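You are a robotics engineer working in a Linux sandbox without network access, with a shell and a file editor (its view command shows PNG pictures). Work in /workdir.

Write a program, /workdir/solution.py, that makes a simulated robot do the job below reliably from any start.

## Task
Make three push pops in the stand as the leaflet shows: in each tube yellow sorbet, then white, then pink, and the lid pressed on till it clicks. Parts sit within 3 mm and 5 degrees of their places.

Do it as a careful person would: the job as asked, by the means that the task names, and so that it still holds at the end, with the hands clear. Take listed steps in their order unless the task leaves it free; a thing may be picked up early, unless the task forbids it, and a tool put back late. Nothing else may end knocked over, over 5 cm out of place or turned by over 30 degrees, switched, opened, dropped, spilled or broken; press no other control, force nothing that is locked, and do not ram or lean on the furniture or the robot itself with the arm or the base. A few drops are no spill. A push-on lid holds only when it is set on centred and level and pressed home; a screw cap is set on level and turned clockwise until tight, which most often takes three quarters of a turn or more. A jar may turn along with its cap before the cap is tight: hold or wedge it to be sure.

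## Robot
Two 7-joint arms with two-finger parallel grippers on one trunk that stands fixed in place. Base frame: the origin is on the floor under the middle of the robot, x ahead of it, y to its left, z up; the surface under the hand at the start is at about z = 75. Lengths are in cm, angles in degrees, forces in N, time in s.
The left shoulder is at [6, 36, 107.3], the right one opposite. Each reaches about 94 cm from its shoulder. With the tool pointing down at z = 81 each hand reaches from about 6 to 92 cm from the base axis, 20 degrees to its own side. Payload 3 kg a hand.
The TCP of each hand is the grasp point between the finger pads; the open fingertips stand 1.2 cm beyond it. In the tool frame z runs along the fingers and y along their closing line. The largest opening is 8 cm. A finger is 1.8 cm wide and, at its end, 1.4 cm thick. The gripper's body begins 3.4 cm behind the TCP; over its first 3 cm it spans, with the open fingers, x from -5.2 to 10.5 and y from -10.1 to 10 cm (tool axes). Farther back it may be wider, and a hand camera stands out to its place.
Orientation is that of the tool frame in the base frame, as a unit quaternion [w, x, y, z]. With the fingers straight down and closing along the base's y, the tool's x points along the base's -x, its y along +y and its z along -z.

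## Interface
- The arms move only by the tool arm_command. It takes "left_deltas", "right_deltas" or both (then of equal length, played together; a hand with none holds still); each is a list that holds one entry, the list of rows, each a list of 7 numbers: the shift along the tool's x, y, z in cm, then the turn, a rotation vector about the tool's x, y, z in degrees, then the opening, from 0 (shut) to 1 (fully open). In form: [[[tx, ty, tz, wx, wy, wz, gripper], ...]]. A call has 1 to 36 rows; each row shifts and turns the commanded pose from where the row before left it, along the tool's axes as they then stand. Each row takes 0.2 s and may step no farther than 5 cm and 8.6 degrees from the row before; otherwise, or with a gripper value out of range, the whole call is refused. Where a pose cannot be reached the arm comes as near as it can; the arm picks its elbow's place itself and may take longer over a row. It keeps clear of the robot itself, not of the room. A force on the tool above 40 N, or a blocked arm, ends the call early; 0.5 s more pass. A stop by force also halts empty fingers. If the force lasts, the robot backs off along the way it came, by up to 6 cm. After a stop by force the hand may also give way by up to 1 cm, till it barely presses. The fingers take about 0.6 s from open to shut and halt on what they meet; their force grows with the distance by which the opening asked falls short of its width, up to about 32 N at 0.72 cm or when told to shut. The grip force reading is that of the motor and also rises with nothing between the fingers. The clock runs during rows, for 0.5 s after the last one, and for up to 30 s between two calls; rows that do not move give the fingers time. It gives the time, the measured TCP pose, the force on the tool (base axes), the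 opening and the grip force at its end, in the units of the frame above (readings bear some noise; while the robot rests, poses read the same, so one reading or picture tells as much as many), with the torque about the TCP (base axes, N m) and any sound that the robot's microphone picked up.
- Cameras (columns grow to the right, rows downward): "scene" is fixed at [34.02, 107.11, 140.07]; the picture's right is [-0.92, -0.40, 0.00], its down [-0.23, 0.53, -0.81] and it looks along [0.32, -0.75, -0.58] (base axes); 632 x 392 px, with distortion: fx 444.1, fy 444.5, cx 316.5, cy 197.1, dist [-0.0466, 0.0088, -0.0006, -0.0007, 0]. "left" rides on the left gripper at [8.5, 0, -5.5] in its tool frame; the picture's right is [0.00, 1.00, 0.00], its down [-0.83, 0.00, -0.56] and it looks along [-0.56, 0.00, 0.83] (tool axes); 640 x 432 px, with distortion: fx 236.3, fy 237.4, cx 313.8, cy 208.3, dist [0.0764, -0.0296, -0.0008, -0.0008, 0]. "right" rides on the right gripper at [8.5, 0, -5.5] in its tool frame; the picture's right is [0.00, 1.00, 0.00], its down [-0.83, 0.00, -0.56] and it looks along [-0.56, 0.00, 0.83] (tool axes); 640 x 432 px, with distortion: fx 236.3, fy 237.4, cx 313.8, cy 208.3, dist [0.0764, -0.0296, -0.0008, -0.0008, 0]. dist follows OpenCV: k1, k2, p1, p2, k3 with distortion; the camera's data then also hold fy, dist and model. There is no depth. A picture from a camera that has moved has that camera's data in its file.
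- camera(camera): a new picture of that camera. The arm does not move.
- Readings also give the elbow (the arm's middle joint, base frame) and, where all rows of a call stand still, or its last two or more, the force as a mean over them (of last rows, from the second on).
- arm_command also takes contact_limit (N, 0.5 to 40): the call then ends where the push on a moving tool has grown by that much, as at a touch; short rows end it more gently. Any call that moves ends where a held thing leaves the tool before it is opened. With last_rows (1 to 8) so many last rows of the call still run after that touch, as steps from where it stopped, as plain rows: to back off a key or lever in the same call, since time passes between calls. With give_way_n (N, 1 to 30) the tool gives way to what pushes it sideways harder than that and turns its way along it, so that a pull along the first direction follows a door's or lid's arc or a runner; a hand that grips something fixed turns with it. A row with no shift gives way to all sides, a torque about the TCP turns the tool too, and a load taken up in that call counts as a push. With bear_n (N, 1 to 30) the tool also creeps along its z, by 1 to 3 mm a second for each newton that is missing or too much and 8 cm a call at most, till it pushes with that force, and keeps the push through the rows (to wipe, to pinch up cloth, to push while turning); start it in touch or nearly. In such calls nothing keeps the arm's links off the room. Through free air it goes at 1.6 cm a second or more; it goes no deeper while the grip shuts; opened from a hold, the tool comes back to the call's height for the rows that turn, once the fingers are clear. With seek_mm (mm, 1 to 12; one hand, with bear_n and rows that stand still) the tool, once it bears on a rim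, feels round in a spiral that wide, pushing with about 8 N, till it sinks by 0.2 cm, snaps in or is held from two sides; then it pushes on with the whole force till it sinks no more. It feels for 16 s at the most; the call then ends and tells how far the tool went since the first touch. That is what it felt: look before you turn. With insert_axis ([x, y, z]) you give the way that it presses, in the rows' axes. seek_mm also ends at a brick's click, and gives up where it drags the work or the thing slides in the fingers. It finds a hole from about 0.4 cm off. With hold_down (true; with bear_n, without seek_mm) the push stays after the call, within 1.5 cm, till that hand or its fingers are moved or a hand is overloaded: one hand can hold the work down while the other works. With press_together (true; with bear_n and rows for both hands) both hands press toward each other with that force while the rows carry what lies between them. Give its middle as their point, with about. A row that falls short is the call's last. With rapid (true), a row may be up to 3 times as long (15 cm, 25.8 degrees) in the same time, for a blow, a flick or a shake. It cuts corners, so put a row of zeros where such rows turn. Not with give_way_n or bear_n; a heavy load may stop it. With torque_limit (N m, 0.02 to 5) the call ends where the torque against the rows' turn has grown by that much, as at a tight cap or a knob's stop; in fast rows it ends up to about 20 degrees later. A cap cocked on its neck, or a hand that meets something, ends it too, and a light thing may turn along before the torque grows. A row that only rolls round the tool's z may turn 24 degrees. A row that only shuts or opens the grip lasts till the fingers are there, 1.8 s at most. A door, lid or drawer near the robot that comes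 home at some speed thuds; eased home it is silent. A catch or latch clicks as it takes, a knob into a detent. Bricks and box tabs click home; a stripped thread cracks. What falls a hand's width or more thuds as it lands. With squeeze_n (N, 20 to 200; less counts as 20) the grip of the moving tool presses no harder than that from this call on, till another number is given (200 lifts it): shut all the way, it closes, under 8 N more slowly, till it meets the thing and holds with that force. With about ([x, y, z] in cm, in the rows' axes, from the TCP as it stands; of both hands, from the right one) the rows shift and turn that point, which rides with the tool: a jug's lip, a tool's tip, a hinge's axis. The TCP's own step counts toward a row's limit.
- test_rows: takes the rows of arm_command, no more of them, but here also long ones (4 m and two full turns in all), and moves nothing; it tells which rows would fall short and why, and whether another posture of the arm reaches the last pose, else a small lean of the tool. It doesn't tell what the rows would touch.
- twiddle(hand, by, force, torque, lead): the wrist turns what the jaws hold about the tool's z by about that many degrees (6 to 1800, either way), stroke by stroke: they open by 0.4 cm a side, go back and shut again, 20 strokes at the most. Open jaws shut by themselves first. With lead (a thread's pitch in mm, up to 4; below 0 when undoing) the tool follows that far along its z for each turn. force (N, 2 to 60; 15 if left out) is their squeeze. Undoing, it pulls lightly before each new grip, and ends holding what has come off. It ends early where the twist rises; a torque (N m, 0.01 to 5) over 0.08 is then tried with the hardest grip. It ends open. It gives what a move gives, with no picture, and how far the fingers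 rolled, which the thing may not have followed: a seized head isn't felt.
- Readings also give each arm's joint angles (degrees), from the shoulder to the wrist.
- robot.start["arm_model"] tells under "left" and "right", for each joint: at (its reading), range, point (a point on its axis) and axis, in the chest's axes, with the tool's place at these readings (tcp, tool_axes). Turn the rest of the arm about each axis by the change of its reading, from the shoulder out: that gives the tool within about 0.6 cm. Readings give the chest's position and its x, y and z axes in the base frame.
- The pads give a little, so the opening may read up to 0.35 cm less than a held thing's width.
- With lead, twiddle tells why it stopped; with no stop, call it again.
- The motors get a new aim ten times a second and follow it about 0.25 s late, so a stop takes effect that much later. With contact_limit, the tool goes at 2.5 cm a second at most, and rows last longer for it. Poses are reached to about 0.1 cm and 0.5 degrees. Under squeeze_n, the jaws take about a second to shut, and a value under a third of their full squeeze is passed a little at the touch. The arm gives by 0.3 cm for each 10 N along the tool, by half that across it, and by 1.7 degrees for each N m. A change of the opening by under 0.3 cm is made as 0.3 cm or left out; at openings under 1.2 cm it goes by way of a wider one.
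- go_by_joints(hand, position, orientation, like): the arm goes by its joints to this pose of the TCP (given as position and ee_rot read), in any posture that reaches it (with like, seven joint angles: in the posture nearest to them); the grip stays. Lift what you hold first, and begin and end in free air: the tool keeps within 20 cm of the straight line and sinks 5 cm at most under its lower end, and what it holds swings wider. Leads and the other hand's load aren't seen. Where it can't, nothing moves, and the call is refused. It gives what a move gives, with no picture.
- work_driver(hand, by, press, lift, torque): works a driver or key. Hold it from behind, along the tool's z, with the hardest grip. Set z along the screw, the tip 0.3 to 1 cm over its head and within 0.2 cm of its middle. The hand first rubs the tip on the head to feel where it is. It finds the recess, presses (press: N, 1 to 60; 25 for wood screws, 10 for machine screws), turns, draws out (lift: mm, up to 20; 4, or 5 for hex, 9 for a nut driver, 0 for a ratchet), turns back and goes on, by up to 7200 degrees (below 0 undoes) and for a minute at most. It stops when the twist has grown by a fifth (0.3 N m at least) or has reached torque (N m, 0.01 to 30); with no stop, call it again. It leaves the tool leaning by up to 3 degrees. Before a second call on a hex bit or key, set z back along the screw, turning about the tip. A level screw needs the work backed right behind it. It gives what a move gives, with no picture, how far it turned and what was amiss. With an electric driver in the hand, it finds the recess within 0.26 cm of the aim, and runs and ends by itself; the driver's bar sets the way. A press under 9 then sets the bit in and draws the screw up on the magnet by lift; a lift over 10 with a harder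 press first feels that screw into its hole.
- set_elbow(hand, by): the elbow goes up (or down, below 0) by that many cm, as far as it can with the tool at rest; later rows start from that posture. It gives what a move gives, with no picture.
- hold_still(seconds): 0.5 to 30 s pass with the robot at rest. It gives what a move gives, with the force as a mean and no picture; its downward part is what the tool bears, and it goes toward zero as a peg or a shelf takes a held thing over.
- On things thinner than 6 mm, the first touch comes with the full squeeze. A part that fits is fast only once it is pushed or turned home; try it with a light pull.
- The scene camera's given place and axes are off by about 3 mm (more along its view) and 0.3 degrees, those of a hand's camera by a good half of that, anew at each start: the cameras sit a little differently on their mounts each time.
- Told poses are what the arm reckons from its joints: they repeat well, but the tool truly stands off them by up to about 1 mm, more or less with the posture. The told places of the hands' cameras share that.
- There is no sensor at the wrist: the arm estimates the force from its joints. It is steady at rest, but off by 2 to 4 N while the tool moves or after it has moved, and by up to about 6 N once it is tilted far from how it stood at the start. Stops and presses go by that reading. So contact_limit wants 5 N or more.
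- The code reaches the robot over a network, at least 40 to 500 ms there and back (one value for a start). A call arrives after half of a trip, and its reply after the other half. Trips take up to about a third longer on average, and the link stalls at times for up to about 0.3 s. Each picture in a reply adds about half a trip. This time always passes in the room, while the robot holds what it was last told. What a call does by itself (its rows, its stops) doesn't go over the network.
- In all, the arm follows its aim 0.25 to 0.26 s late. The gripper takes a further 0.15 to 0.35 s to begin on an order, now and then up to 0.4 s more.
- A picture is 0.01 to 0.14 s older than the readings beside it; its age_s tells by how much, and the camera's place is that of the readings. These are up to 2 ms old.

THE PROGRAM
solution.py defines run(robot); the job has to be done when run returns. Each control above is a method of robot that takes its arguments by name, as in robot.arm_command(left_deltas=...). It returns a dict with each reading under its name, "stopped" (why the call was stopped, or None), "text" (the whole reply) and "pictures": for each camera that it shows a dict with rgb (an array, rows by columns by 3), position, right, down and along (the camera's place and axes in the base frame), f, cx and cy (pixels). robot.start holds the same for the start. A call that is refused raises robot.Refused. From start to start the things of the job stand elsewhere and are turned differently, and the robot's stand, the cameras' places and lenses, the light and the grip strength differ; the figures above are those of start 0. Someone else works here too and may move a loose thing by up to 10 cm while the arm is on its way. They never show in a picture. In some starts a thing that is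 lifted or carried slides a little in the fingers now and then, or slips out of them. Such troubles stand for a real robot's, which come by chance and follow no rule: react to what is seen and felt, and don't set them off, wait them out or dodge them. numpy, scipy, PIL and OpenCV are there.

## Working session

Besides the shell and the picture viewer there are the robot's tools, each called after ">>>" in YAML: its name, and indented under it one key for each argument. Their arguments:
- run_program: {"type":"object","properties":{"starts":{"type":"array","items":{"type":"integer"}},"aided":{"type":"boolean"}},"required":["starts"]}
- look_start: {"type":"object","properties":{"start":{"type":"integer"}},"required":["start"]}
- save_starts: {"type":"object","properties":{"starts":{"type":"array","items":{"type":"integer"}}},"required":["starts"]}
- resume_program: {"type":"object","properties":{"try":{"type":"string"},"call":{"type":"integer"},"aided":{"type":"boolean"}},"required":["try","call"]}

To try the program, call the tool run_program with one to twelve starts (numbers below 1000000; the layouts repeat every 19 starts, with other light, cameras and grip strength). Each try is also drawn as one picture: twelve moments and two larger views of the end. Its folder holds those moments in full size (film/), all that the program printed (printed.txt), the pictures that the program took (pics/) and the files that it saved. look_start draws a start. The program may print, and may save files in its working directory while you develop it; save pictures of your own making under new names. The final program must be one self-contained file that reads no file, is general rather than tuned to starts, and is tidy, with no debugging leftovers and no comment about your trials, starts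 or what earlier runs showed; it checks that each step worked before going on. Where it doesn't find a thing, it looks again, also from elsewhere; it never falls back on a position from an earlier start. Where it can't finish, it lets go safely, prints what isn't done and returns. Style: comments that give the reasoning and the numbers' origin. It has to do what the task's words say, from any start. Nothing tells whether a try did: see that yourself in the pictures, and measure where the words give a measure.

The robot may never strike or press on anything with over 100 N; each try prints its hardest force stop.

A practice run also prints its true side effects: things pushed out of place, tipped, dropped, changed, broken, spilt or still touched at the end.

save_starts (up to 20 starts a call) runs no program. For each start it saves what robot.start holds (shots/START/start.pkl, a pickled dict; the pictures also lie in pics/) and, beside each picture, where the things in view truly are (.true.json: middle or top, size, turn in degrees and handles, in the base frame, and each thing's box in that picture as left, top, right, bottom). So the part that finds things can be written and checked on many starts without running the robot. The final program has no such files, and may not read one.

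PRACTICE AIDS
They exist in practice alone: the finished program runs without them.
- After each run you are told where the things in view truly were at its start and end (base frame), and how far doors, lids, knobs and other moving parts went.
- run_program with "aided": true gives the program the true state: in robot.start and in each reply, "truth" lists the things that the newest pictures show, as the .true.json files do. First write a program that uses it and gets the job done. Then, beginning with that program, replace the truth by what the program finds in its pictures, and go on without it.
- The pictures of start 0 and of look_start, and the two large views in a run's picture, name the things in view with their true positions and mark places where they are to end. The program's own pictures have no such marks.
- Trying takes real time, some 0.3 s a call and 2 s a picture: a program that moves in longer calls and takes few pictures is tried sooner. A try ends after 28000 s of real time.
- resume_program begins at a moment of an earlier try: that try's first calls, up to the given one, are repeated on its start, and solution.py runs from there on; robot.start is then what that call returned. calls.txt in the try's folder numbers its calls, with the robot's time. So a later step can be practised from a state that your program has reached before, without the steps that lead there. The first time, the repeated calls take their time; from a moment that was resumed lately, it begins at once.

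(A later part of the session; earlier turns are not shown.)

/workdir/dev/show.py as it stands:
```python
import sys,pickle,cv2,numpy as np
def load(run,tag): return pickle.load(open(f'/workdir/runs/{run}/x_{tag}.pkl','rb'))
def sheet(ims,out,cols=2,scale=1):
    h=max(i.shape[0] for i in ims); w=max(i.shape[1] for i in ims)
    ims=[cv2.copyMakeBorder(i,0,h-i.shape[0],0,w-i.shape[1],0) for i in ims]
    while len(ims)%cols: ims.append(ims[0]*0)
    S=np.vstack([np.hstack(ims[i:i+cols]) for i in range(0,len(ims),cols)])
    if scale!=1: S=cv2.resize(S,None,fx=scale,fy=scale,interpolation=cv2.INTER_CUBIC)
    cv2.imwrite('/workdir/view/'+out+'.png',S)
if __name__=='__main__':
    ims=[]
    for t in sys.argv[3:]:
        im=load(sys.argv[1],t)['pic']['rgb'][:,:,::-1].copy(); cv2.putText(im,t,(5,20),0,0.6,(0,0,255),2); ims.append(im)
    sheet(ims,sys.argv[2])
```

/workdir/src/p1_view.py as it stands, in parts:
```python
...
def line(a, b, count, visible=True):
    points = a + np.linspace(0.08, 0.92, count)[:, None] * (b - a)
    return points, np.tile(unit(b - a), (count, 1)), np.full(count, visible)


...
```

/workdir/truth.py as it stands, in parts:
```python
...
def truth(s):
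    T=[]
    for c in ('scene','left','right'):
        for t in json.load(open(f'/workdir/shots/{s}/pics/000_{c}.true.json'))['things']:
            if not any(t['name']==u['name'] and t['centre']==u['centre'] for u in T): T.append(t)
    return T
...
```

```bash
cd /workdir && cat src/p1_view.py
```

```text
# ---------------------------------------------------------------------------------------------
# Pictures
# ---------------------------------------------------------------------------------------------
class View:
    """One picture of a hand camera, with the geometry that is needed to measure in it."""

    HAND_ROW = 398                    # the gripper's body fills the picture below this row

    def __init__(self, picture, tcp, tool_axes, opening, mount):
        self.picture, self.tcp, self.tool_axes = picture, tcp, tool_axes
        self.remount(mount)
        self.rgb = cv2.GaussianBlur(picture["rgb"].astype(np.float32), (0, 0), 0.7)
        logs = np.log(self.rgb + 8)   # the offset keeps grain in dark spots from reading as hue
        self.shade = logs[..., 1]
        hue = logs[..., [0, 2]] - logs[..., [1]]
        grey = (np.linalg.norm(hue, axis=-1) < 0.3) & (self.rgb[..., 1] > 50)
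        self.hue = hue - (np.median(hue[grey], axis=0) if grey.any() else 0)
        self.hue = np.ascontiguousarray(self.hue, np.float32)
        self.open = np.ones(self.shade.shape, np.uint8)
        self.open[self.HAND_ROW:] = 0
        self.open[:3], self.open[:, :3], self.open[:, -3:] = 0, 0, 0
        for piece in finger_pieces(opening):
            self.hide(tcp + piece @ tool_axes.T)

    def remount(self, mount):
        """Correct the camera's told place by a shift and a turn, both along its own axes."""
        told = np.array([self.picture[key] for key in ("right", "down", "along")], float)
        self.eye = np.array(self.picture["position"]) + mount[:3] @ told
        self.axes = turn(mount[3:], 1.0) @ told

    def project(self, points):
        """Pixels of points, by OpenCV's lens model. What is far outside the view goes to -1000."""
        lens = self.picture
        k1, k2, p1, p2, k3 = lens["dist"]
        local = (points - self.eye) @ self.axes.T
        depth = np.maximum(local[..., 2], 1e-6)
        x, y = local[..., 0] / depth, local[..., 1] / depth
        r2 = x * x + y * y
        scale = 1 + r2 * (k1 + r2 * (k2 + r2 * k3))
        u = (x * scale + 2 * p1 * x * y + p2 * (r2 + 2 * x * x)) * lens["f"] + lens["cx"]
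        v = (y * scale + p1 * (r2 + 2 * y * y) + 2 * p2 * x * y) * lens["fy"] + lens["cy"]
        return np.where((r2 < 2.6)[..., None], np.stack([u, v], -1), -1000.0)

    def hide(self, points):
        """Leave out the part of the picture that a convex thing with these corners covers."""
        pixels = self.project(points)
        pixels = pixels[pixels[:, 0] > -1000]
        if len(pixels) > 2:
            hull = cv2.convexHull(np.round(pixels).astype(np.int32))
            cv2.fillConvexPoly(self.open, hull, 0)
            cv2.polylines(self.open, [hull], True, 0, 5)

    @staticmethod
    def read(image, pixels, blend=cv2.INTER_LINEAR):
        """Values of an image at an array of pixels with one or two leading axes."""
        if pixels.size == 0:
            return np.zeros(pixels.shape[:-1] + image.shape[2:], image.dtype)
        sheet = pixels.reshape(len(pixels), -1, 2).astype(np.float32)
        return cv2.remap(image, sheet, None, blend).reshape(pixels.shape[:-1] + image.shape[2:])

    def sees(self, pixels):
        return self.read(self.open, pixels, cv2.INTER_NEAREST) > 0

    def shows(self, colour, pixels):
        """Where the hue is nearer to this colour's than to any other."""
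        gaps = np.linalg.norm(self.read(self.hue, pixels)[..., None, :] - list(HUES.values()), axis=-1)
        return (gaps.argmin(-1) == list(HUES).index(colour)) & self.sees(pixels)

    def share(self, colour, points):
        """The share of those points in sight that show the colour; 0 if most are out of sight."""
        pixels = self.project(points)
        seen = self.sees(pixels)
        return self.shows(colour, pixels).sum() / seen.sum() if seen.mean() > 0.4 else 0.0

    def normals(self, points, tangents):
        pixels = self.project(points)
        along = unit(self.project(points + 0.01 * tangents) - pixels)
        return pixels, along[..., ::-1] * [1, -1]

    def contrast(self, pixels, normals):
        """Change of colour across a would-be edge, in grey levels a pixel."""
        step = self.read(self.rgb, pixels + 0.75 * normals) - self.read(self.rgb, pixels - 0.75 * normals)
        return np.linalg.norm(step, axis=-1) / (1.5 * np.sqrt(3))

    def nearest_edges(self, pixels, normals, reach):
        """For each pixel: how far along its normal the likeliest edge lies, and how sure that is."""
        offsets = np.arange(-reach - 0.5, reach + 0.6, 0.5)
        across = normals[:, None]
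        profile = self.contrast(pixels[:, None] + offsets[:, None] * across, across)
        before, middle, after = profile[:, :-2], profile[:, 1:-1], profile[:, 2:]
        peaks = middle * ((middle >= before) & (middle > after))
        best = (peaks * np.exp(-0.5 * (offsets[1:-1] / reach) ** 2)).argmax(1)
        pick = np.arange(len(best)), best
        bend = np.minimum(before[pick] - 2 * middle[pick] + after[pick], -1e-6)
        between = np.clip(0.5 * (before[pick] - after[pick]) / bend, -0.5, 0.5)
        return offsets[1:-1][best] + 0.5 * between, sureness(peaks[pick])


def sureness(contrast):
    """0 to 1. Grain gives about 1 grey level a pixel, the faintest true edges about 3."""
    return contrast ** 2 / (contrast ** 2 + 9.0)


# ---------------------------------------------------------------------------------------------
# Outlines: the edges of a thing as (points, tangents, which of them the camera can see)
# ---------------------------------------------------------------------------------------------
def join(parts):
    return tuple(np.concatenate(column) for column in zip(*parts))


def only(condition, outline):
    return outline[0], outline[1], outline[2] & condition


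def line(a, b, count, visible=True):
    points = a + np.linspace(0.08, 0.92, count)[:, None] * (b - a)
    return points, np.tile(unit(b - a), (count, 1)), np.full(count, visible)


def spokes(axis, count):
    """Unit vectors evenly round an axis."""
    first = unit(np.cross(axis, [0.6, 0.0, 0.8] if abs(axis[2]) < 0.5 else [1.0, 0.0, 0.0]))
    angles = np.linspace(0, 2 * np.pi, count, endpoint=False)[:, None]
    return np.cos(angles) * first + np.sin(angles) * np.cross(axis, first)


def disc_points(centre, axis, radius):
    rings = [centre + share * radius * spokes(axis, 16) for share in (0.3, 0.65, 1.0)]
    return np.concatenate(rings)


def turned_points(profile, origin, axis):
    return np.concatenate([origin + h * axis + r * spokes(axis, 20) for h, r in profile])


def turned_outline(profile, origin, axis, eye, count=40):
    """The silhouette of a convex turned shape: its circles where they part a face that is turned to
    the eye from one that is not, and the two flanks of its straight parts."""
    out = spokes(axis, count)
    bands = list(zip(profile, profile[1:]))
    faces = [-axis] + [(h1 - h0) * out + (r0 - r1) * axis for (h0, r0), (h1, r1) in bands] + [axis]
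    parts = []
    for i, (h, r) in enumerate(profile):
        points = origin + h * axis + r * out
        facing = [((eye - points) * face).sum(-1) > 0 for face in faces[i:i + 2]]
        parts.append((points, np.cross(axis, out), facing[0] != facing[1]))
    toward = eye - origin - ((eye - origin) @ axis) * axis
    for (h0, r0), (h1, r1) in bands:
        if r0 == r1:
            cos = min(r0 / np.linalg.norm(toward), 1.0)
            for sin in np.sqrt(1 - cos * cos) * np.array([1, -1]):
                flank = origin + r0 * (cos * unit(toward) + sin * np.cross(axis, unit(toward)))
                parts.append(line(flank + h0 * axis, flank + h1 * axis, int(3 * (h1 - h0)) + 1, cos < 1))
    return join(parts)


def tube_outline(origin, axis, eye):
    points, tangents, visible = turned_outline(STICK_PROFILE, origin, axis, eye, count=10)
    # The cup's white floor hides the stick's root from the mouth's side.
    rise, root = (eye - origin) @ axis, (points - origin) @ axis
    crossing = points + (eye - points) * (root / np.minimum(root - rise, -1e-6))[:, None]
    visible &= (rise < 0) | (np.linalg.norm(crossing - origin, axis=-1) > TUBE_RADIUS + 0.1)
    mouth = turned_outline(CUP_PROFILE[1:], origin, axis, eye, count=32)
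    # Seen through the wall, the cup's floor and flanks show several edges close together, so from
    # the mouth's side the piston's clean rim stands in for them.
    piston = turned_outline(((PISTON_TOP, PISTON_RADIUS),), origin, axis, eye)
    floor = turned_outline(CUP_PROFILE[:1], origin, axis, eye)
    cup = turned_outline(CUP_PROFILE, origin, axis, eye, count=1)
    return join([(points, tangents, visible), mouth, only(rise > 0, piston),
                 only(rise <= 0, floor), only(rise <= 0, cup)])


def stand_edges():
    """Edges of the stand's base and plate in its own frame."""
    parts = []
    for box in STAND_BOXES[[0, 3]]:
        ends = corners(*box)
        parts += [line(a, b, int(np.linalg.norm(b - a) / 1.1) + 1) for i, a in enumerate(ends)
                  for b in ends[i + 1:] if (a != b).sum() == 1]
    return join(parts)


STAND_EDGES = stand_edges()


def stand_outline(centre, yaw, filled, eye):
    """The stand's edges, its empty holes, and the foot of each tube that stands in it."""
    axes = turn(UP, yaw)
    eye = (eye - centre) @ axes
    points, tangents, _ = STAND_EDGES
    visible = np.ones(len(points), bool)
    rays = np.where(np.abs(eye - points) < 1e-9, 1e-9, eye - points)
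    for low, high in STAND_BOXES:
        # Slab test against the slightly shrunk box. An edge is dropped if the box lies before it,
        # and also if it lies right behind it: such creases are faint and mislead the fit.
        a, b = (low + 0.02 - points) / rays, (high - 0.02 - points) / rays
        enter, leave = np.minimum(a, b).max(1), np.maximum(a, b).min(1)
        visible &= ~((enter < leave) & (leave > -0.03))
    parts = [(points, tangents, visible)]
    for i, has_tube in enumerate(filled):
        radius, count = (TUBE_RADIUS, 48) if has_tube else (HOLE_RADIUS, 20)
        out = spokes(UP, count)
        ring = np.array([(i - 1) * HOLE_PITCH, 0, 0]) + radius * out
        parts.append((ring, np.cross(UP, out), (((eye - ring) * out).sum(-1) > 0) | (not has_tube)))
    points, tangents, visible = join(parts)
    for i in np.flatnonzero(filled):  # what is seen through a tube is bent or covered
        for h in np.arange(0.9, CUP + 1.5, 0.9):
            crossing = points + (eye - points) * ((h - points[:, 2]) / (eye - points)[:, 2])[:, None]
            visible &= np.hypot(crossing[:, 0] - (i - 1) * HOLE_PITCH, crossing[:, 1]) > TUBE_RADIUS
    return centre + points @ axes.T, tangents @ axes.T, visible


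# ---------------------------------------------------------------------------------------------
# Fitting outlines to pictures
# ---------------------------------------------------------------------------------------------
def best_shift(view, outline, shifts):
    """Of some shifts of an outline, the one that lays it best on edges, and how well (0 to 1)."""
    points, tangents, visible = outline
    pixels, normals = view.normals(points[visible], tangents[visible])
    if view.sees(pixels).sum() < 12:
        return np.zeros(3), 0.0
    pixels = view.project(points[visible] + shifts[:, None])
    seen = view.sees(pixels)
    merit = (sureness(view.contrast(pixels, normals)) * seen).sum(1)
    merit /= np.maximum(seen.sum(1), 0.7 * seen.sum(1).max())
    return shifts[merit.argmax()], merit.max()


def level_shifts(view, point, reach):
    """Level shifts within reach, about 1.5 pixels apart as seen at that point."""
    step = max(1.5 * np.linalg.norm(point - view.eye) / view.picture["f"], reach / 25)
    return grid((-reach, -reach, 0), (reach, reach, 0), step).reshape(-1, 3)


def fit(views, model, start, prior, spread, reaches=(3.0, 2.0, 1.5, 1.5)):
    """Adjust a model's numbers till its outline lies on the edges in the pictures.

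    model(numbers, view) gives the outline. Each number is drawn to its prior, within about its
    spread. Returns the numbers and the share of the outline in sight that found an edge.
    """
    numbers, prior, spread = (np.array(v, float) for v in (start, prior, spread))
    support = 0.0
    for reach in reaches:
        slopes, gaps, weights = [], [], []
        for view in views:
            nudged = [view.project(model(numbers + 1e-3 * nudge, view)[0]) for nudge in np.eye(len(numbers))]
            points, tangents, visible = model(numbers, view)
            pixels, normals = view.normals(points, tangents)
            use = visible & view.sees(pixels)
            gap, weight = view.nearest_edges(pixels[use], normals[use], reach)
            slopes.append((((np.array(nudged) - pixels) * normals).sum(-1).T / 1e-3)[use])
            gaps.append(gap)
            weights.append(weight)
        slopes, gaps, weights = (np.concatenate(v) for v in (slopes, gaps, weights))
        if len(gaps) < 12:
            return numbers, 0.0
        step = np.zeros(len(numbers))
        for _ in range(4):            # least squares in which stray edges count ever less
            trust = weights / (1 + ((gaps - slopes @ step) / (0.35 * reach)) ** 2)
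            step = np.linalg.solve((slopes.T * trust) @ slopes + np.diag(spread ** -2.0),
                                   (slopes.T * trust) @ gaps + (prior - numbers) / spread ** 2)
        numbers = numbers + step
        support = float(np.mean(weights * (np.abs(gaps - slopes @ step) < 1.0)))
    return numbers, support
```

```bash
cd /workdir && cat src/p2_find.py
```

```text
# ---------------------------------------------------------------------------------------------
# Finding things
# ---------------------------------------------------------------------------------------------
@dataclass(eq=False)
class Disc:
    kind: Kind
    origin: np.ndarray
    support: float = 1.0


@dataclass(eq=False)
class Tube:
    origin: np.ndarray
    axis: np.ndarray
    support: float = 1.0


@dataclass(eq=False)
class Stand:
    centre: np.ndarray                # the middle of its top face
    yaw: float
    support: float = 1.0

    def hole(self, index):
        return self.centre + (index - 1) * HOLE_PITCH * heading(self.yaw)


@dataclass(eq=False)
class Leaflet:
    foot: np.ndarray                  # the middle of its lower edge
    yaw: float                        # the way it leans

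    def axes(self):
        """Columns: into its back, along its foot, up its face."""
        return turn(UP, self.yaw) @ turn([0, 1, 0], LEAFLET_LEAN)

    def corners(self):
        half = LEAFLET_WIDTH / 2
        return self.foot + grid((0, -half, 0), (0, half, LEAFLET_HEIGHT), 3).reshape(-1, 3) @ self.axes().T


class Plan:
    """A level square of the room, sampled evenly, so that a shape looks alike all over it."""

    def __init__(self, middle, reach, z, step):
        self.points = grid(at_height(middle, z) - [reach, reach, 0],
                           at_height(middle, z) + [reach, reach, 0], step)[:, :, 0]
        self.step = self.points[1, 0, 0] - self.points[0, 0, 0]

    def mean(self, layer, inside, size, yaw=0.0):
        """Mean of a layer over a shape about each point; inside(along, across) gives the shape."""
        cells = int(size / self.step) + 1
        x, y = np.mgrid[-cells:cells + 1, -cells:cells + 1] * self.step
        cos, sin, _ = heading(yaw)
        kernel = inside(cos * x + sin * y, cos * y - sin * x).astype(np.float32)
        return cv2.filter2D(layer.astype(np.float32), -1, kernel / kernel.sum())

    def peaks(self, score, least, gap, count):
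        """Cells of the highest scores, at least a gap apart."""
        score, found = score.copy(), []
        while len(found) < count and score.max() > least:
            found.append(np.unravel_index(score.argmax(), score.shape))
            score[np.linalg.norm(self.points - self.points[found[-1]], axis=-1) < gap] = -np.inf
        return found


def distinct(things, gap):
    """Of several sightings of one thing, keep the best."""
    kept = []
    for thing in sorted(things, key=lambda t: -t.support):
        if all(apart(thing.origin, other.origin) > gap for other in kept):
            kept.append(thing)
    return kept


def measure_disc(view, kind, origin, reach, height_spread=0.2):
    """Fit a disc that lies flat within reach of the given place; None if there is no such disc."""
    def model(numbers, _):
        return turned_outline(kind.profile, numbers, UP, view.eye, count=60)

    start = origin + best_shift(view, model(origin, view), level_shifts(view, origin, reach))[0]
    found, support = fit([view], model, start, start, (2, 2, height_spread))
    face = disc_points(found + kind.height * UP, UP, kind.radius - 0.5)
    if support < 0.5 or view.share(kind.colour, face) < 0.85 or abs(found[2] - origin[2]) > 4 * height_spread:
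        return None
    return Disc(kind, found, support)


def find_discs(view, kind, middle, reach):
    """The discs of one kind that lie flat within reach of a place."""
    plan = Plan(middle, reach + 4, kind.rests_at + kind.height, 0.25)
    pixels = view.project(plan.points)
    seen, hue = view.sees(pixels), view.shows(kind.colour, pixels)

    def face(layer):
        return plan.mean(layer, lambda x, y: np.hypot(x, y) < kind.radius - 0.3, 3)

    def ring(layer):
        def inside(x, y):
            return np.abs(np.hypot(x, y) - kind.radius - 0.6) < 0.35
        return plan.mean(layer * seen, inside, 4) / np.maximum(plan.mean(seen, inside, 4), 0.1)

    # A coloured disc stands out by its hue, a white one by being about a third brighter.
    layer, least = (view.read(view.shade, pixels), 0.08) if kind.colour == "white" else (hue, 0.4)
    score = np.where(face(hue) > 0.85, face(layer) - ring(layer), 0)
    found = [measure_disc(view, kind, at_height(plan.points[cell], kind.rests_at), 0.8)
             for cell in plan.peaks(score, least, 3.5, 12)]
    return distinct([d for d in found if d and apart(d.origin, middle) < reach], 3)


def measure_stand(view, stand, filled):
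    def model(numbers, _):
        return stand_outline(at_height(numbers, STAND_TOP), numbers[2], filled, view.eye)

    start = (stand.centre[0], stand.centre[1], stand.yaw)
    numbers, support = fit([view], model, start, start, (1, 1, 3), (6, 3, 2, 1.5))
    return Stand(at_height(numbers, STAND_TOP), numbers[2], support)


def find_stand(views, middle, reach, filled):
    """Search for the stand as a plate-sized patch of wood, then settle it on its edges."""
    plan = Plan(middle, reach, STAND_TOP, 0.5)
    votes = []
    for view in views:
        pixels = view.project(plan.points)
        votes.append(2.0 * view.shows("wood", pixels) - view.sees(pixels))
    # The base shifts against the plate from view to view; only the plate is wood in all of them.
    wood = np.where(np.min(votes, 0) < 0, -1, np.max(votes, 0))
    half = STAND_BOXES[3, 1]
    yaws = np.arange(0, 180, 5)
    scores = np.array([plan.mean(wood, lambda x, y: (np.abs(x) < half[0]) & (np.abs(y) < half[1]), 13, yaw)
                       for yaw in yaws])
    found = []
    for cell in plan.peaks(scores.max(0), -0.1, 6, 3):
        centre, rough_yaw = plan.points[cell], yaws[scores[:, cell[0], cell[1]].argmax()]
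        view = max(views, key=lambda v: v.sees(v.project(disc_points(centre, UP, 12))).sum()
                   - np.linalg.norm(v.eye - centre) / 10)
        tries = []
        for yaw in rough_yaw + np.arange(-12, 13, 2):
            outline = stand_outline(centre, yaw, filled, view.eye)
            shift, merit = best_shift(view, outline, level_shifts(view, centre, 4))
            tries.append(Stand(centre + shift, yaw, merit))
        found.append(measure_stand(view, max(tries, key=lambda s: s.support), filled))
    best = max(found, key=lambda s: s.support, default=None)
    return best if best and best.support > 0.6 else None


def stick_shows(view, origin, axis):
    """The share of a stick's length that is grey and brighter than what lies to both its sides."""
    core = origin - np.linspace(2.0, STICK - 0.6, 12)[:, None] * axis
    aside = 0.85 * unit(np.cross(axis, view.eye - core))
    middle, left, right = (view.read(view.shade, view.project(core + side * aside)) for side in (0, 1, -1))
    return np.mean((middle > np.maximum(left, right) + 0.04) & view.shows("white", view.project(core)))


def measure_tube(view, tube, reach):
    """Fit a tube that lies level near the given place; None if there is no such tube."""
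    def model(numbers, _):
        return tube_outline(numbers[:3], heading(numbers[3]), view.eye)

    across = np.cross(UP, tube.axis)
    shifts = level_shifts(view, tube.origin, reach)
    shifts = shifts[np.abs(shifts @ across) < 0.7]
    tries = []
    for yaw in bearing(tube.axis) + np.arange(-6, 6.1, 1.5):
        origin = tube.origin + (heading(yaw) - tube.axis) * STICK / 2  # turned about the stick's middle
        shift, merit = best_shift(view, tube_outline(origin, heading(yaw), view.eye), shifts)
        tries.append((merit, np.append(origin + shift, yaw)))
    start = max(tries, key=lambda t: t[0])[1]
    prior = np.append(at_height(start, TABLE + TUBE_RADIUS + RACK_LIFT / 2), start[3])
    numbers, support = fit([view], model, start, prior, (2, 2, 0.4, 10))
    found = Tube(numbers[:3], heading(numbers[3]), support)
    return found if support > 0.45 and stick_shows(view, found.origin, found.axis) > 0.7 else None


def find_tubes(view, middle, reach):
    """The lying tubes whose cups begin within reach of a place. The white stick gives them away."""
    plan = Plan(middle, reach + STICK + 2, TABLE + TUBE_RADIUS + RACK_LIFT / 2, 0.2)
    pixels = view.project(plan.points)
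    shade, grey = view.read(view.shade, pixels), view.shows("white", pixels)
    yaws = np.arange(0, 180, 7.5)
    scores = []
    for yaw in yaws:
        def strip(layer, side):
            return plan.mean(layer, lambda x, y: (np.abs(x) < 2.2) & (np.abs(y - side) < 0.25), 3, yaw)
        ridge = strip(shade, 0) - np.maximum(strip(shade, 0.95), strip(shade, -0.95))
        scores.append(ridge * (strip(grey, 0) > 0.95))
    scores = np.array(scores)
    found = []
    for cell in plan.peaks(scores.max(0), 0.08, 3.5, 12):
        yaw = yaws[scores[:, cell[0], cell[1]].argmax()]
        for axis in (heading(yaw), -heading(yaw)):
            found.append(measure_tube(view, Tube(plan.points[cell] + axis * STICK / 2, axis), 2.0))
    return distinct([t for t in found if t and apart(t.origin, middle) < reach], 4)


def measure_held(view, outline, origin, axis, play):
    """Fit a thing in the fingers, starting from where it is expected. Between flat pads it can only
    slide along them and swing about their closing line. Returns origin, axis and support.

    outline(origin, axis, eye) gives its edges; play is its spread in the four numbers: shifts along
    the tool's x, y and z, and the swing.
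    """
    def pose(numbers):
        swing = turn(view.tool_axes[:, 1], numbers[3])
        return view.tcp + swing @ (origin - view.tcp) + view.tool_axes @ numbers[:3], swing @ axis

    def model(numbers, _):
        return outline(*pose(numbers), view.eye)

    numbers, support = fit([view], model, np.zeros(4), np.zeros(4), play)
    shifts = grid((-1.8, 0, -1.8), (1.8, 0, 1.8), 0.09).reshape(-1, 3) @ view.tool_axes.T
    tries = []
    for swing in np.arange(-30, 31, 3):
        shift, merit = best_shift(view, model(np.array([0, numbers[1], 0, swing]), view), shifts)
        tries.append((merit, np.append(shift @ view.tool_axes + [0, numbers[1], 0], swing)))
    start = max(tries, key=lambda t: t[0])[1]
    slid, slid_support = fit([view], model, start, start, (0.3, play[1], 0.3, 4))
    if slid_support > support + 0.1:  # a slide has to explain the picture clearly better
        numbers, support = slid, slid_support
    return (*pose(numbers), support)


def find_leaflet(views, middle):
    """The leaflet's foot is a long step from the grey table up to white paper, facing the robot."""
    plan = Plan(middle, 45, TABLE, 0.5)
    steps, counts = 0, 0
    for view in views:
        before, behind = (view.project(plan.points + [dx, 0, 0]) for dx in (-0.5, 0.5))
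        seen = view.sees(before) & view.sees(behind)
        step = np.clip(view.read(view.shade, behind) - view.read(view.shade, before), -0.15, 0.15)
        steps += step * (view.shows("white", before) & view.shows("white", behind))
        counts += seen
    steps /= np.maximum(counts, 1)
    yaws = np.arange(-20, 20.1, 1)
    scores = np.array([plan.mean(steps, lambda x, y: (np.abs(x) < 0.5) & (np.abs(y) < LEAFLET_WIDTH / 2), 22, yaw)
                       for yaw in yaws])
    scores *= (plan.points[..., 0] > middle[0]) & (np.abs(plan.points[..., 1] - middle[1]) < 20)
    for cell in plan.peaks(scores.max(0), 0.06, 1, 1):
        return Leaflet(plan.points[cell], yaws[scores[:, cell[0], cell[1]].argmax()])
    return None


def bare_table(views, plan):
    """For each point of a plan, the radius of plain table round it: grey and without edges in
    at least one view, which sees past whatever hides it in the others."""
    bare = np.zeros(plan.points.shape[:2], bool)
    for view in views:
        pixels = view.project(plan.points)
        shade = ndimage.gaussian_filter(view.read(view.shade, pixels), 0.7)
        slope = np.hypot(*np.gradient(shade, plan.step))
        bare |= ndimage.binary_erosion(view.shows("white", pixels) & (slope < 0.06))
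    return ndimage.distance_transform_edt(np.pad(bare, 1))[1:-1, 1:-1] * plan.step
```

```bash
cd /workdir && cat dev/xlib.py && cat dev/vlib.py && cat dev/g2.py && cat dev/g4.py && ls dev runs | head -100
```

```text
import numpy as np, cv2, pickle, time
from scipy.spatial.transform import Rotation as Rot
def quat2R(q): return Rot.from_quat([q[1],q[2],q[3],q[0]]).as_matrix()
def R2quat(R):
    q=Rot.from_matrix(R).as_quat(); return [float(q[3]),float(q[0]),float(q[1]),float(q[2])]
def rz(a): return Rot.from_euler('z',a,degrees=True).as_matrix()
def ry(a): return Rot.from_euler('y',a,degrees=True).as_matrix()
def rx(a): return Rot.from_euler('x',a,degrees=True).as_matrix()
DOWN=np.diag([-1.,1,-1])
def ori(yaw=0,lean=0,roll=0):
    # lean>0: fingers point away from the camera's side
    return rz(yaw)@DOWN@ry(-lean)@rx(roll)
class X:
    verbose=False
    def __init__(s,robot):
        s.r=robot; s.last=robot.start; s.g={'left':1.,'right':1.}; s.n=0; s.log=[]; s.c={h:s.pose(h) for h in s.g}
    def pose(s,h): return np.array(s.last[h+'_position']),quat2R(s.last[h+'_ee_rot'])
    def rows(s,h,p,R,g=None,step=3.,rs=7.,n=None):
        p0,R0=s.c[h]; p=np.array(p,float)
        if g is not None: s.g[h]=g
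        w=Rot.from_matrix(R0.T@R).as_rotvec()
        n=n or max(1,int(np.ceil(max(np.linalg.norm(p-p0)/step,np.degrees(np.linalg.norm(w))/rs))))
        out=[]
        for i in range(n):
            Ri=R0@Rot.from_rotvec(w*i/n).as_matrix()
            out.append([*(Ri.T@(p-p0)/n),*np.degrees(w/n),s.g[h]])
        return [[float(v) for v in r] for r in out]
    def cmd(s,h,rows,**kw):
        s.last=s.r.arm_command(**{h+'_deltas':[rows]},**kw)
        p,R=s.c[h]
        for r in rows: p=p+R@np.array(r[:3]); R=R@Rot.from_rotvec(np.radians(r[3:6])).as_matrix()
        s.c[h]=(p,R)
        if s.last['stopped'] or 'bear_n' in kw: s.c[h]=s.pose(h)
        known=('stops so','time','left_','right_','chest','left joints','right joints')
        ex=[l for l in s.last['text'].split('\n') if not l.startswith(known)]
        if ex and s.verbose: print('   TEXT',[e[:130] for e in ex],[k for k in s.last if not k.startswith(known+('stopped','text','truth','pictures'))])
        return s.last
    def move(s,h,p,R,g=None,step=3.,rs=7.,n=None,**kw):
        rows=s.rows(h,p,R,g,step,rs,n)
        for i in range(0,len(rows),36): s.cmd(h,rows[i:i+36],**kw)
        q,Q=s.pose(h)
        if s.verbose: print('move',h,np.round(p,2),'err',np.round(q-p,2),'ang %.2f'%np.degrees(Rot.from_matrix(Q.T@R).magnitude()),s.brief(h))
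    def brief(s,h):
        l=s.last
        return 't %.1f F %s w %s gf %s'%(l['time'],l[h+'_ft_force'],l[h+'_gripper_width'],l[h+'_grip_force'])
    def grip(s,h,g,n=1,**kw):
        s.g[h]=g; s.cmd(h,[[0,0,0,0,0,0,g]]*n,**kw); print('grip',g,s.brief(h))
    def pic(s,c,tag):
        r=s.r.camera(camera=c); p=r['pictures'][c]
        d=dict(tag=tag,cam=c,pic=p,truth=r.get('truth'),state={k:v for k,v in s.last.items() if k not in('pictures','truth')},reply={k:v for k,v in r.items() if k not in('pictures','truth')})
        pickle.dump(d,open('x_%s.pkl'%tag,'wb')); s.truth=r.get('truth'); return p

    def near(s,name,p):
        T=[t for t in s.truth if name in t['name']]
        t=min(T,key=lambda t:np.linalg.norm(np.array(t['centre'])-p)); print('   TRUTH',t['name'],t['centre'],t['yaw'],t['tilt'],t['foot_top_z']); return t
import sys,glob,pickle,time,numpy as np,cv2
np.set_printoptions(precision=3,suppress=True,linewidth=170)
for f in sorted(glob.glob('/workdir/src/p[0-9]*.py')): exec(compile(open(f).read(),f,'exec'),globals())
from show import load,sheet
def xview(run,tag,mount=np.zeros(6)):
    d=load(run,tag); s=d['state']; h=d['cam']; q=s[h+'_ee_rot']
    v=View(d['pic'],np.array(s[h+'_position']),Rotation.from_quat([*q[1:],q[0]]).as_matrix(),s[h+'_gripper_width'],mount)
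    v.truth=d['truth']; v.tcp=np.array(s[h+'_position']); v.R=Rotation.from_quat([*q[1:],q[0]]).as_matrix(); return v
def draw(v,outlines,k=2,crop=None,label='',gain=1.2):
    im=np.clip(v.picture['rgb'][:,:,::-1]*gain,0,255).astype(np.uint8); im[v.open==0]=(im[v.open==0]*[1,.8,.8]).astype(np.uint8)
    im=cv2.resize(im,None,fx=k,fy=k,interpolation=cv2.INTER_CUBIC); al=[]
    for P,T,vis in outlines:
        uv=v.project(P); ok=vis&v.sees(uv); al.append(uv[ok])
        for u in uv[ok]: cv2.circle(im,tuple(np.round((u+.5)*k*16-8).astype(int)),16,(0,0,255),-1,cv2.LINE_AA,4)
    if crop:
        a=np.concatenate(al); c=((a.min(0)+a.max(0))/2 if len(a) else np.array([320,216]))*k
        im=cv2.getRectSubPix(im,crop,tuple(c))
    cv2.putText(im,label,(4,16),0,.5,(0,0,255),1); return im
from vlib import *
import collections
KIND={'passion':SORBETS[0],'coconut':SORBETS[1],'raspberry':SORBETS[2],'lid':LID}
def calib(r,T):
    st=[t for t in T if 'stand' in t['name']][0]; V=[xview(r,t) for t in ('st0','st1','s1')]
    def model(n,v):
        v.remount(n[3:9]); return stand_outline(np.array([n[0],n[1],STAND_TOP]),n[2],[0,0,0],v.eye)
    s=[*st['centre'][:2],st['yaw']]+[0]*6
    return fit(V,model,s,s,[1,1,2]+[.2]*6,(6,4,3,2,1.5,1.5))[0][3:]
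RUNS=[(run.split('/')[-1],pickle.load(open(run+'/T.pkl','rb'))) for run in sorted(glob.glob('/workdir/runs/013_*'))]
if __name__=='__main__':
  for r,T in RUNS:
    V=[xview(r,t) for t in ('s0','s1','s2')]; t0=time.time()
    st=[t for t in T if 'stand' in t['name']][0]
    S=find_stand(V,(62,32),45,[0,0,0]); out=['%s stand %s %.1f %.2f %.1fs'%(r[-7:],(S.centre-st['centre'])[:2].round(2),(S.yaw-st['yaw']+90)%180-90,S.support,time.time()-t0)]
    for key,kind in KIND.items():
        P=np.array([t['centre'] for t in T if key in t['name']]); t0=time.time()
        F=[d for v in V for d in find_discs(v,kind,v.eye+[12,0,0],34)]
        e=[min(apart(d.origin,p) for p in P) for d in F]
        good=[d for d,x in zip(F,e) if x<1.5]
        out.append('| %s %d/%d e%.2f s%.2f'%(key[:3],len(distinct(good,3)),len(good),max(x for x in e if x<1.5),min(d.support for d in good))+''.join(' FALSE(%.0f,%.0f,%.2f)'%(*d.origin[:2],d.support) for d,x in zip(F,e) if x>=1.5))
    t0=time.time(); F=[d for v in V for d in find_tubes(v,v.eye+[12,0,0],34)]
    P=[(np.array(t['centre'])-.3*heading(t['yaw']+90),t['yaw']+90) for t in T if t['name']=='push pop tube']
    e=[min(apart(d.origin,p)+abs(wrap(bearing(d.axis)-y))/20 for p,y in P) for d in F]; good=[d for d,x in zip(F,e) if x<1.5]
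    out.append('| tube %d/%d e%.2f s%.2f %.1fs'%(len(distinct(good,3)),len(good),max(x for x in e if x<1.5),min(d.support for d in good),time.time()-t0)+''.join(' FALSE(%.0f,%.0f,%.2f)'%(*d.origin[:2],d.support) for d,x in zip(F,e) if x>=1.5))
    print(*out)
from g2 import *
E=collections.defaultdict(list); ims=[]
for r,T in RUNS:
    V=[xview(r,t) for t in ('s0','s1','s2')]
    st=[t for t in T if 'stand' in t['name']][0]
    S=find_stand(V,(62,32),45,[0,0,0]); out=['%s stand %s %.1f %.2f'%(r[-7:],(S.centre-st['centre'])[:2].round(2),(S.yaw-st['yaw']+90)%180-90,S.support)]
    m=calib(r,T); Lf=find_leaflet(V,S.centre)
    def prep(v):
        v.remount(m); v.hide(Lf.corners())
        for b in STAND_BOXES[[0,3]]: v.hide(S.centre+grid(*b,3).reshape(-1,3)@turn(UP,S.yaw).T)
        return v
    V=[prep(v) for v in V]
    for key,kind in KIND.items():
        P=np.array([t['centre'] for t in T if key in t['name']]); t0=time.time()
        F=[d for v in V for d in find_discs(v,kind,v.eye+[12,0,0],34)]
        e=[min(apart(d.origin,p) for p in P) for d in F]
        good=[d for d,x in zip(F,e) if x<1.5]
        out.append('| %s %d/%d e%.2f s%.2f'%(key[:3],len(distinct(good,3)),len(good),max(x for x in e if x<1.5),min(d.support for d in good))+''.join(' FALSE(%.0f,%.0f,%.2f)'%(*d.origin[:2],d.support) for d,x in zip(F,e) if x>=1.5))
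    t0=time.time(); F=[d for v in V for d in find_tubes(v,v.eye+[12,0,0],34)]
    PT=[(np.array(t['centre'])-.3*heading(t['yaw']+90),t['yaw']+90) for t in T if t['name']=='push pop tube']
    e=[min(apart(d.origin,p)+abs(wrap(bearing(d.axis)-y))/20 for p,y in PT) for d in F]; good=[d for d,x in zip(F,e) if x<1.5]
    out.append('| tube %d/%d e%.2f s%.2f'%(len(distinct(good,3)),len(good),max(x for x in e if x<1.5),min(d.support for d in good))+''.join(' FALSE(%.0f,%.0f,%.2f)'%(*d.origin[:2],d.support) for d,x in zip(F,e) if x>=1.5))
    print(*out)
    for tag,key in (('r0a','passion'),('r0b','passion'),('r1a','coconut'),('r1b','coconut'),('r2a','raspberry'),('r2b','raspberry'),('l0','lid')):
        v=prep(xview(r,tag)); k=KIND[key]; p=min((np.array(t['centre']) for t in T if key in t['name']),key=lambda p:apart(p,v.tcp))
        F=find_discs(v,k,p,3)
        if not F: print('   MISS',tag,apart(p,v.tcp)); o=turned_outline(k.profile,at_height(p,k.rests_at),UP,v.eye,60); ims.append(draw(v,[o],2,(300,300),r[-2:]+tag+'MISS')); continue
        E[tag].append([*((F[0].origin-at_height(p,k.rests_at))@v.R*[-1,1,-1]),F[0].support])
        if tag=='r1b': ims.append(draw(v,[turned_outline(k.profile,F[0].origin,UP,v.eye,60)],2,(300,300),r[-2:]+tag))
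    for tag in ('t0a','t0b','t1a'):
        v=prep(xview(r,tag)); p,y=min(PT,key=lambda q:apart(q[0]+3*heading(q[1]),v.tcp)); F=find_tubes(v,p,3)
        if not F: print('   MISS',tag); continue
        E[tag].append([*((F[0].origin-p)@v.R*[-1,1,-1]),wrap(bearing(F[0].axis)-y),F[0].support])
        if tag=='t0a' and len(ims)<16: ims.append(draw(v,[tube_outline(F[0].origin,F[0].axis,v.eye)],1.2,(300,300),r[-2:]+tag))
for k,e in E.items(): e=np.array(e); print(k,len(e),'mean',e.mean(0).round(2),'sd',e.std(0).round(2),'max',np.abs(e).max(0).round(2),'minsup %.2f'%e[:,-1].min())
sheet(ims[:24],'a',cols=6)
dev:
c1.py
col.py
e1.py
e2.py
e3.py
e4.py
e5.py
e6.py
e7.py
e8.py
e9.py
g1.py
g2.py
g3.py
g4.py
g5.py
g6.py
g7.py
g8.py
geo.py
mos.py
show.py
vlib.py
xlib.py

runs:
003_start0
004_start0
005_start0
006_start0
007_start0
008_start1
008_start13
008_start14
009_start1
009_start13
009_start14
010_start13
010_start14
011_start13
011_start14
012_start13
012_start14
013_start1
013_start13
013_start16
013_start18
013_start3
013_start4
013_start5
013_start6
013_start7
013_start8
```

```bash
cd /workdir && cat solution.py | tail -90; cat truth.py; python3 - <<'E'
import json
t=json.load(open('shots/0/pics/000_scene.true.json')) if __import__('os').path.exists('shots/0/pics/000_scene.true.json') else None
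print(str(t)[:3000])
E
ls shots/0 shots/0/pics
```

```text
import numpy as np, cv2, pickle, time
from scipy.spatial.transform import Rotation as Rot
def quat2R(q): return Rot.from_quat([q[1],q[2],q[3],q[0]]).as_matrix()
def R2quat(R):
    q=Rot.from_matrix(R).as_quat(); return [float(q[3]),float(q[0]),float(q[1]),float(q[2])]
def rz(a): return Rot.from_euler('z',a,degrees=True).as_matrix()
def ry(a): return Rot.from_euler('y',a,degrees=True).as_matrix()
def rx(a): return Rot.from_euler('x',a,degrees=True).as_matrix()
DOWN=np.diag([-1.,1,-1])
def ori(yaw=0,lean=0,roll=0):
    # lean>0: fingers point away from the camera's side
    return rz(yaw)@DOWN@ry(-lean)@rx(roll)
class X:
    verbose=False
    def __init__(s,robot):
        s.r=robot; s.last=robot.start; s.g={'left':1.,'right':1.}; s.n=0; s.log=[]; s.c={h:s.pose(h) for h in s.g}
    def pose(s,h): return np.array(s.last[h+'_position']),quat2R(s.last[h+'_ee_rot'])
    def rows(s,h,p,R,g=None,step=3.,rs=7.,n=None):
        p0,R0=s.c[h]; p=np.array(p,float)
        if g is not None: s.g[h]=g
        w=Rot.from_matrix(R0.T@R).as_rotvec()
        n=n or max(1,int(np.ceil(max(np.linalg.norm(p-p0)/step,np.degrees(np.linalg.norm(w))/rs))))
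        out=[]
        for i in range(n):
            Ri=R0@Rot.from_rotvec(w*i/n).as_matrix()
            out.append([*(Ri.T@(p-p0)/n),*np.degrees(w/n),s.g[h]])
        return [[float(v) for v in r] for r in out]
    def cmd(s,h,rows,**kw):
        s.last=s.r.arm_command(**{h+'_deltas':[rows]},**kw)
        p,R=s.c[h]
        for r in rows: p=p+R@np.array(r[:3]); R=R@Rot.from_rotvec(np.radians(r[3:6])).as_matrix()
        s.c[h]=(p,R)
        if s.last['stopped'] or 'bear_n' in kw: s.c[h]=s.pose(h)
        known=('stops so','time','left_','right_','chest','left joints','right joints')
        ex=[l for l in s.last['text'].split('\n') if not l.startswith(known)]
        if ex and s.verbose: print('   TEXT',[e[:130] for e in ex],[k for k in s.last if not k.startswith(known+('stopped','text','truth','pictures'))])
        return s.last
    def move(s,h,p,R,g=None,step=3.,rs=7.,n=None,**kw):
        rows=s.rows(h,p,R,g,step,rs,n)
        for i in range(0,len(rows),36): s.cmd(h,rows[i:i+36],**kw)
        q,Q=s.pose(h)
        if s.verbose: print('move',h,np.round(p,2),'err',np.round(q-p,2),'ang %.2f'%np.degrees(Rot.from_matrix(Q.T@R).magnitude()),s.brief(h))
    def brief(s,h):
        l=s.last
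        return 't %.1f F %s w %s gf %s'%(l['time'],l[h+'_ft_force'],l[h+'_gripper_width'],l[h+'_grip_force'])
    def grip(s,h,g,n=1,**kw):
        s.g[h]=g; s.cmd(h,[[0,0,0,0,0,0,g]]*n,**kw); print('grip',g,s.brief(h))
    def pic(s,c,tag):
        r=s.r.camera(camera=c); p=r['pictures'][c]
        d=dict(tag=tag,cam=c,pic=p,truth=r.get('truth'),state={k:v for k,v in s.last.items() if k not in('pictures','truth')},reply={k:v for k,v in r.items() if k not in('pictures','truth')})
        pickle.dump(d,open('x_%s.pkl'%tag,'wb')); s.truth=r.get('truth'); return p

    def near(s,name,p):
        T=[t for t in s.truth if name in t['name']]
        t=min(T,key=lambda t:np.linalg.norm(np.array(t['centre'])-p)); print('   TRUTH',t['name'],t['centre'],t['yaw'],t['tilt'],t['foot_top_z']); return t
def run(robot):
    x=X(robot); L='left'
    x.move('right',[45,-30,108],ori(0),step=4)
    T=[]
    def add():
        for t in x.truth:
            if not any(t['name']==u['name'] and t['centre']==u['centre'] for u in T): T.append(t)
    for i,y in enumerate((62,32,2)):
        x.move(L,[60,y,106],ori(0,-10),step=4); x.pic(L,'s%d'%i); add()
    g=lambda n:[t for t in T if n in t['name']]
    S=np.array([6,36.,0])
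    def clampr(p,r=78):
        p=np.array(p,float); d=p[:2]-S[:2]; n=np.linalg.norm(d)
        if n>r: p[:2]=S[:2]+d*r/n
        return p
    az=lambda p:np.degrees(np.arctan2(p[1]-36,p[0]-6))
    for k,n in enumerate(('passion','coconut','raspberry')):
        t=g(n)[k%len(g(n))]; p=clampr(t['centre']); a=az(p)+(0,30,-40)[k]
        x.move(L,[*p[:2],96],ori(a),step=4,g=5.6/8)
        x.move(L,[*p[:2],86],ori(a),step=4); x.pic(L,'r%da'%k)
        x.move(L,[*p[:2],79.8],ori(a),step=2,contact_limit=8); x.pic(L,'r%db'%k)
        x.move(L,[*p[:2],96],ori(a),step=4)
    st=g('stand')[0]; c=np.array(st['centre']); a=(st['yaw']+90+90)%180-90
    x.move(L,[*c[:2],98],ori(a),step=4,g=1.); x.pic(L,'st0')
    x.move(L,[*c[:2],94],ori(a-70),step=4); x.pic(L,'st1')
    t=sorted(g('lid'),key=lambda t:t['centre'][0])[-1]; p=clampr(t['centre'],76)
    x.move(L,[*p[:2],96],ori(az(p)),step=4,g=7/8)
    x.move(L,[*p[:2],88],ori(az(p)),step=4); x.pic(L,'l0')
    x.move(L,[*p[:2],96],ori(az(p)),step=4)
    for k,t in enumerate(g('tube')[:2]):
        a=t['yaw']+90; u=np.array([np.cos(np.radians(a)),np.sin(np.radians(a)),0]); p=clampr(np.array(t['centre'])+u*3)
        x.move(L,[*p[:2],92],ori(a),step=4,g=6/8); x.pic(L,'t%da'%k)
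        if k==0: x.move(L,[*p[:2],84],ori(a),step=4); x.pic(L,'t%db'%k); x.move(L,[*p[:2],92],ori(a),step=4)
    pickle.dump(T,open('T.pkl','wb'))
import json,numpy as np
def truth(s):
    T=[]
    for c in ('scene','left','right'):
        for t in json.load(open(f'/workdir/shots/{s}/pics/000_{c}.true.json'))['things']:
            if not any(t['name']==u['name'] and t['centre']==u['centre'] for u in T): T.append(t)
    return T
if __name__=='__main__':
  for s in range(19):
    T=truth(s)
    g=lambda n:[t for t in T if n in t['name']]
    st=g('stand')[0]
    R=np.array([t['centre'] for t in g('sorbet')])
    print(s,'stand',st['centre'],st['yaw'],st['size'],'| tubes',[(t['centre'][:2]) for t in g('tube')],g('tube')[0]['yaw'],'| lids',[t['centre'][:2] for t in g('lid')],'| tray',R.mean(0).round(1),R.min(0)[:2],R.max(0)[:2],g('sorbet')[0]['yaw'],len(R), set(t['name'] for t in T if not any(k in t['name'] for k in('stand','tube','lid','sorbet'))) or '')
  print(set((t['name'],tuple(t['size']),tuple(t['foot_top_z'])) for s in range(19) for t in truth(s)))
{'time_s': 0.0, 'things': [{'name': 'push pop stand', 'centre': [58.9, 37.0, 78.9], 'size': [23.0, 11.0, 7.8], 'yaw': 53.0, 'tilt': 0, 'foot_top_z': [75.0, 82.8], 'box': [279, 194, 395, 279]}, {'name': 'push pop tube', 'centre': [72.1, 70.2, 78.0], 'size': [4.8, 4.8, 14.2], 'yaw': -90.0, 'tilt': 90, 'foot_top_z': [75.1, 80.8], 'box': [154, 304, 232, 345]}, {'name': 'passion fruit sorbet round', 'centre': [59.9, 10.7, 76.5], 'size': [4.2, 4.2, 2.2], 'yaw': -67.0, 'tilt': 0, 'foot_top_z': [75.4, 77.5], 'box': [361, 173, 378, 187]}, {'name': 'coconut sorbet round', 'centre': [66.3, 13.4, 76.5], 'size': [4.2, 4.2, 2.2], 'yaw': -67.0, 'tilt': 0, 'foot_top_z': [75.4, 77.5], 'box': [335, 173, 351, 187]}, {'name': 'raspberry sorbet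 round', 'centre': [72.8, 16.1, 76.5], 'size': [4.2, 4.2, 2.2], 'yaw': -67.0, 'tilt': 0, 'foot_top_z': [75.4, 77.5], 'box': [309, 172, 325, 187]}, {'name': 'push pop tube', 'centre': [72.1, 63.0, 78.0], 'size': [4.8, 4.8, 14.2], 'yaw': -90.0, 'tilt': 90, 'foot_top_z': [75.1, 80.8], 'box': [180, 277, 254, 314]}, {'name': 'passion fruit sorbet round', 'centre': [62.6, 4.3, 76.5], 'size': [4.2, 4.2, 2.2], 'yaw': -67.0, 'tilt': 0, 'foot_top_z': [75.4, 77.5], 'box': [360, 160, 375, 173]}, {'name': 'coconut sorbet round', 'centre': [69.0, 7.0, 76.5], 'size': [4.2, 4.2, 2.2], 'yaw': -67.0, 'tilt': 0, 'foot_top_z': [75.4, 77.5], 'box': [335, 160, 350, 173]}, {'name': 'raspberry sorbet round', 'centre': [75.5, 9.7, 76.5], 'size': [4.2, 4.2, 2.2], 'yaw': -67.0, 'tilt': 0, 'foot_top_z': [75.4, 77.5], 'box': [309, 159, 325, 173]}, {'name': 'push pop tube', 'centre': [72.1, 55.8, 78.0], 'size': [4.8, 4.8, 14.2], 'yaw': -90.0, 'tilt': 90, 'foot_top_z': [75.1, 80.8], 'box': [202, 253, 273, 287]}, {'name': 'passion fruit sorbet round', 'centre': [65.2, -2.2, 76.5], 'size': [4.2, 4.2, 2.2], 'yaw': -67.0, 'tilt': 0, 'foot_top_z': [75.4, 77.5], 'box': [358, 147, 373, 160]}, {'name': 'coconut sorbet round', 'centre': [71.7, 0.5, 76.5], 'size': [4.2, 4.2, 2.2], 'yaw': -67.0, 'tilt': 0, 'foot_top_z': [75.4, 77.5], 'box': [334, 147, 348, 160]}, {'name': 'raspberry sorbet round', 'centre': [78.2, 3.2, 76.5], 'size': [4.2, 4.2, 2.2], 'yaw': -67.0, 'tilt': 0, 'foot_top_z': [75.4, 77.5], 'box': [310, 147, 324, 160]}, {'name': 'push pop lid', 'centre': [85.2, 61.9, 75.7], 'size': [5.4, 5.4, 1.4], 'yaw': -67.0, 'tilt': 0, 'foot_top_z': [75.0, 76.3], 'box': [154, 272, 183, 297]}, {'name': 'push pop lid', 'centre': [50.0, 58.2, 75.7], 'size': [5.4, 5.4, 1.4], 'yaw': 122.0, 'tilt': 0, 'foot_top_z': [75.0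, 76.3], 'box': [326, 314, 355, 343]}, {'name': 'push pop lid', 'centre': [77.2, 41.9, 75.7], 'size': [5.4, 5.4, 1.4], 'yaw': 82.0, 'tilt': 0, 'foot_top_z': [75.0, 76.3], 'box': [242, 225, 266, 245]}]}
shots/0:
pics
start.pkl

shots/0/pics:
000_left.json
000_left.png
000_left.true.json
000_right.json
000_right.png
000_right.true.json
000_scene.json
000_scene.png
000_scene.true.json
```

View /workdir/start0/pics/000_scene.png

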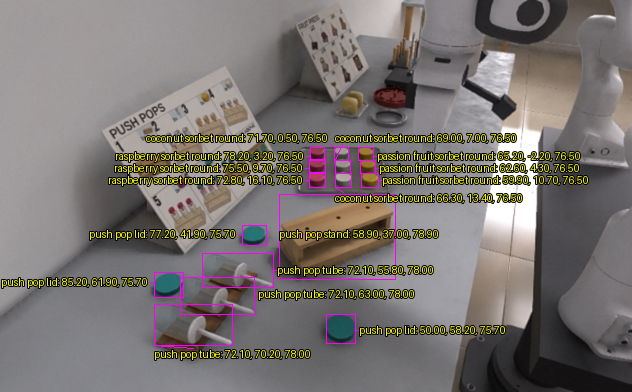

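```bash
cd /workdir && python3 - <<'E'
from truth import truth
import numpy as np,cv2,json
ims=[]
for s in range(19):
    T=truth(s); im=np.full((400,260,3),255,np.uint8)
    k=3.2
    P=lambda p:(int((p[0]-25)*k),int((100-p[1])*k))
    cv2.circle(im,P((6,36)),int(79.7*k),(200,200,200),1); cv2.circle(im,P((6,36)),int(62*k),(200,200,255),1);cv2.circle(im,P((6,-36)),int(79.7*k),(200,255,200),1)
    for t in T:
        c=np.array(t['centre'][:2]); n=t['name']
        if 'stand' in n:
            b=cv2.boxPoints(((0,0),(23,11),t['yaw']))+c; cv2.polylines(im,[np.array([P(q) for q in b])],True,(0,100,200),2)
        elif 'tube' in n:
            a=np.radians(t['yaw']+90); u=np.array([np.cos(a),np.sin(a)]); o=c-.3*u
            cv2.line(im,P(o-6.8*u),P(o),(0,0,0),2); b=cv2.boxPoints(((0,0),(7.4,4.7),t['yaw']+90))+o+3.7*u; cv2.polylines(im,[np.array([P(q) for q in b])],True,(0,0,0),1)
        elif 'lid' in n: cv2.circle(im,P(c),int(2.65*k),(128,128,0),-1)
        elif 'sorbet' in n: cv2.circle(im,P(c),int(2.1*k),{'p':(0,200,220),'c':(170,170,170),'r':(120,0,220)}[n[0]],-1)
        else: cv2.circle(im,P(c),4,(0,0,255),1)
    cv2.putText(im,str(s),(4,16),0,.6,(0,0,255),2); cv2.rectangle(im,(0,0),(259,399),(0,0,0)); ims.append(im)
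ims+= [ims[0]*0+255]*2
cv2.imwrite('view/map.png',np.vstack([np.hstack(ims[i:i+7]) for i in (0,7,14)]))
E
for f in dev/e*.py; do echo "== $f $(wc -l < $f)"; done; cat dev/e5.py
```

```text
== dev/e1.py 27
== dev/e2.py 51
== dev/e3.py 32
== dev/e4.py 38
== dev/e5.py 23
== dev/e6.py 23
== dev/e7.py 23
== dev/e8.py 24
== dev/e9.py 22
def run(robot):
    x=X(robot); L='left'
    T=robot.start['truth']
    x.move('right',[45,-25,105],ori(0))
    W=sorted([t for t in T if 'coconut' in t['name']],key=lambda t:-t['centre'][1])
    p=W[0]['centre'][:2]; Rr=ori(W[0]['yaw']+90)
    x.move(L,[*p,100],Rr,g=5.6/8)
    x.move(L,[*p,81],Rr); x.move(L,[*p,77.55],Rr,step=1,contact_limit=10)
    z=lambda w,dz=0:[0,0,dz,0,0,0,w/8]
    S={'A':[[z(4.0)]],
       'B':[[z(4.45)],[z(4.0)]],
       'C':[[z(4.0,.03),z(4.0,-.03),z(4.0,.03),z(4.0,-.03)]],
       'D':[[z(w,.03*(-1)**i) for i,w in enumerate([5.2,4.8,4.4,4.0,4.0,4.0])]],
       'E':[[z(w) for w in (5.2,4.8,4.4,4.0)]]}
    out={k:[] for k in S}
    for n in range(14):
        for k,calls in S.items():
            for rows in calls: r=x.cmd(L,rows)
            a='%.2f/%.0f'%(r['left_gripper_width'],r['left_grip_force'])
            r=robot.hold_still(seconds=.5)
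            if abs(r['left_grip_force']-float(a.split('/')[1]))>2: a+='>%.2f/%.0f'%(r['left_gripper_width'],r['left_grip_force'])
            x.cmd(L,[z(5.6)]); out[k].append(a)
    for k in S: print(k,*out[k])
```

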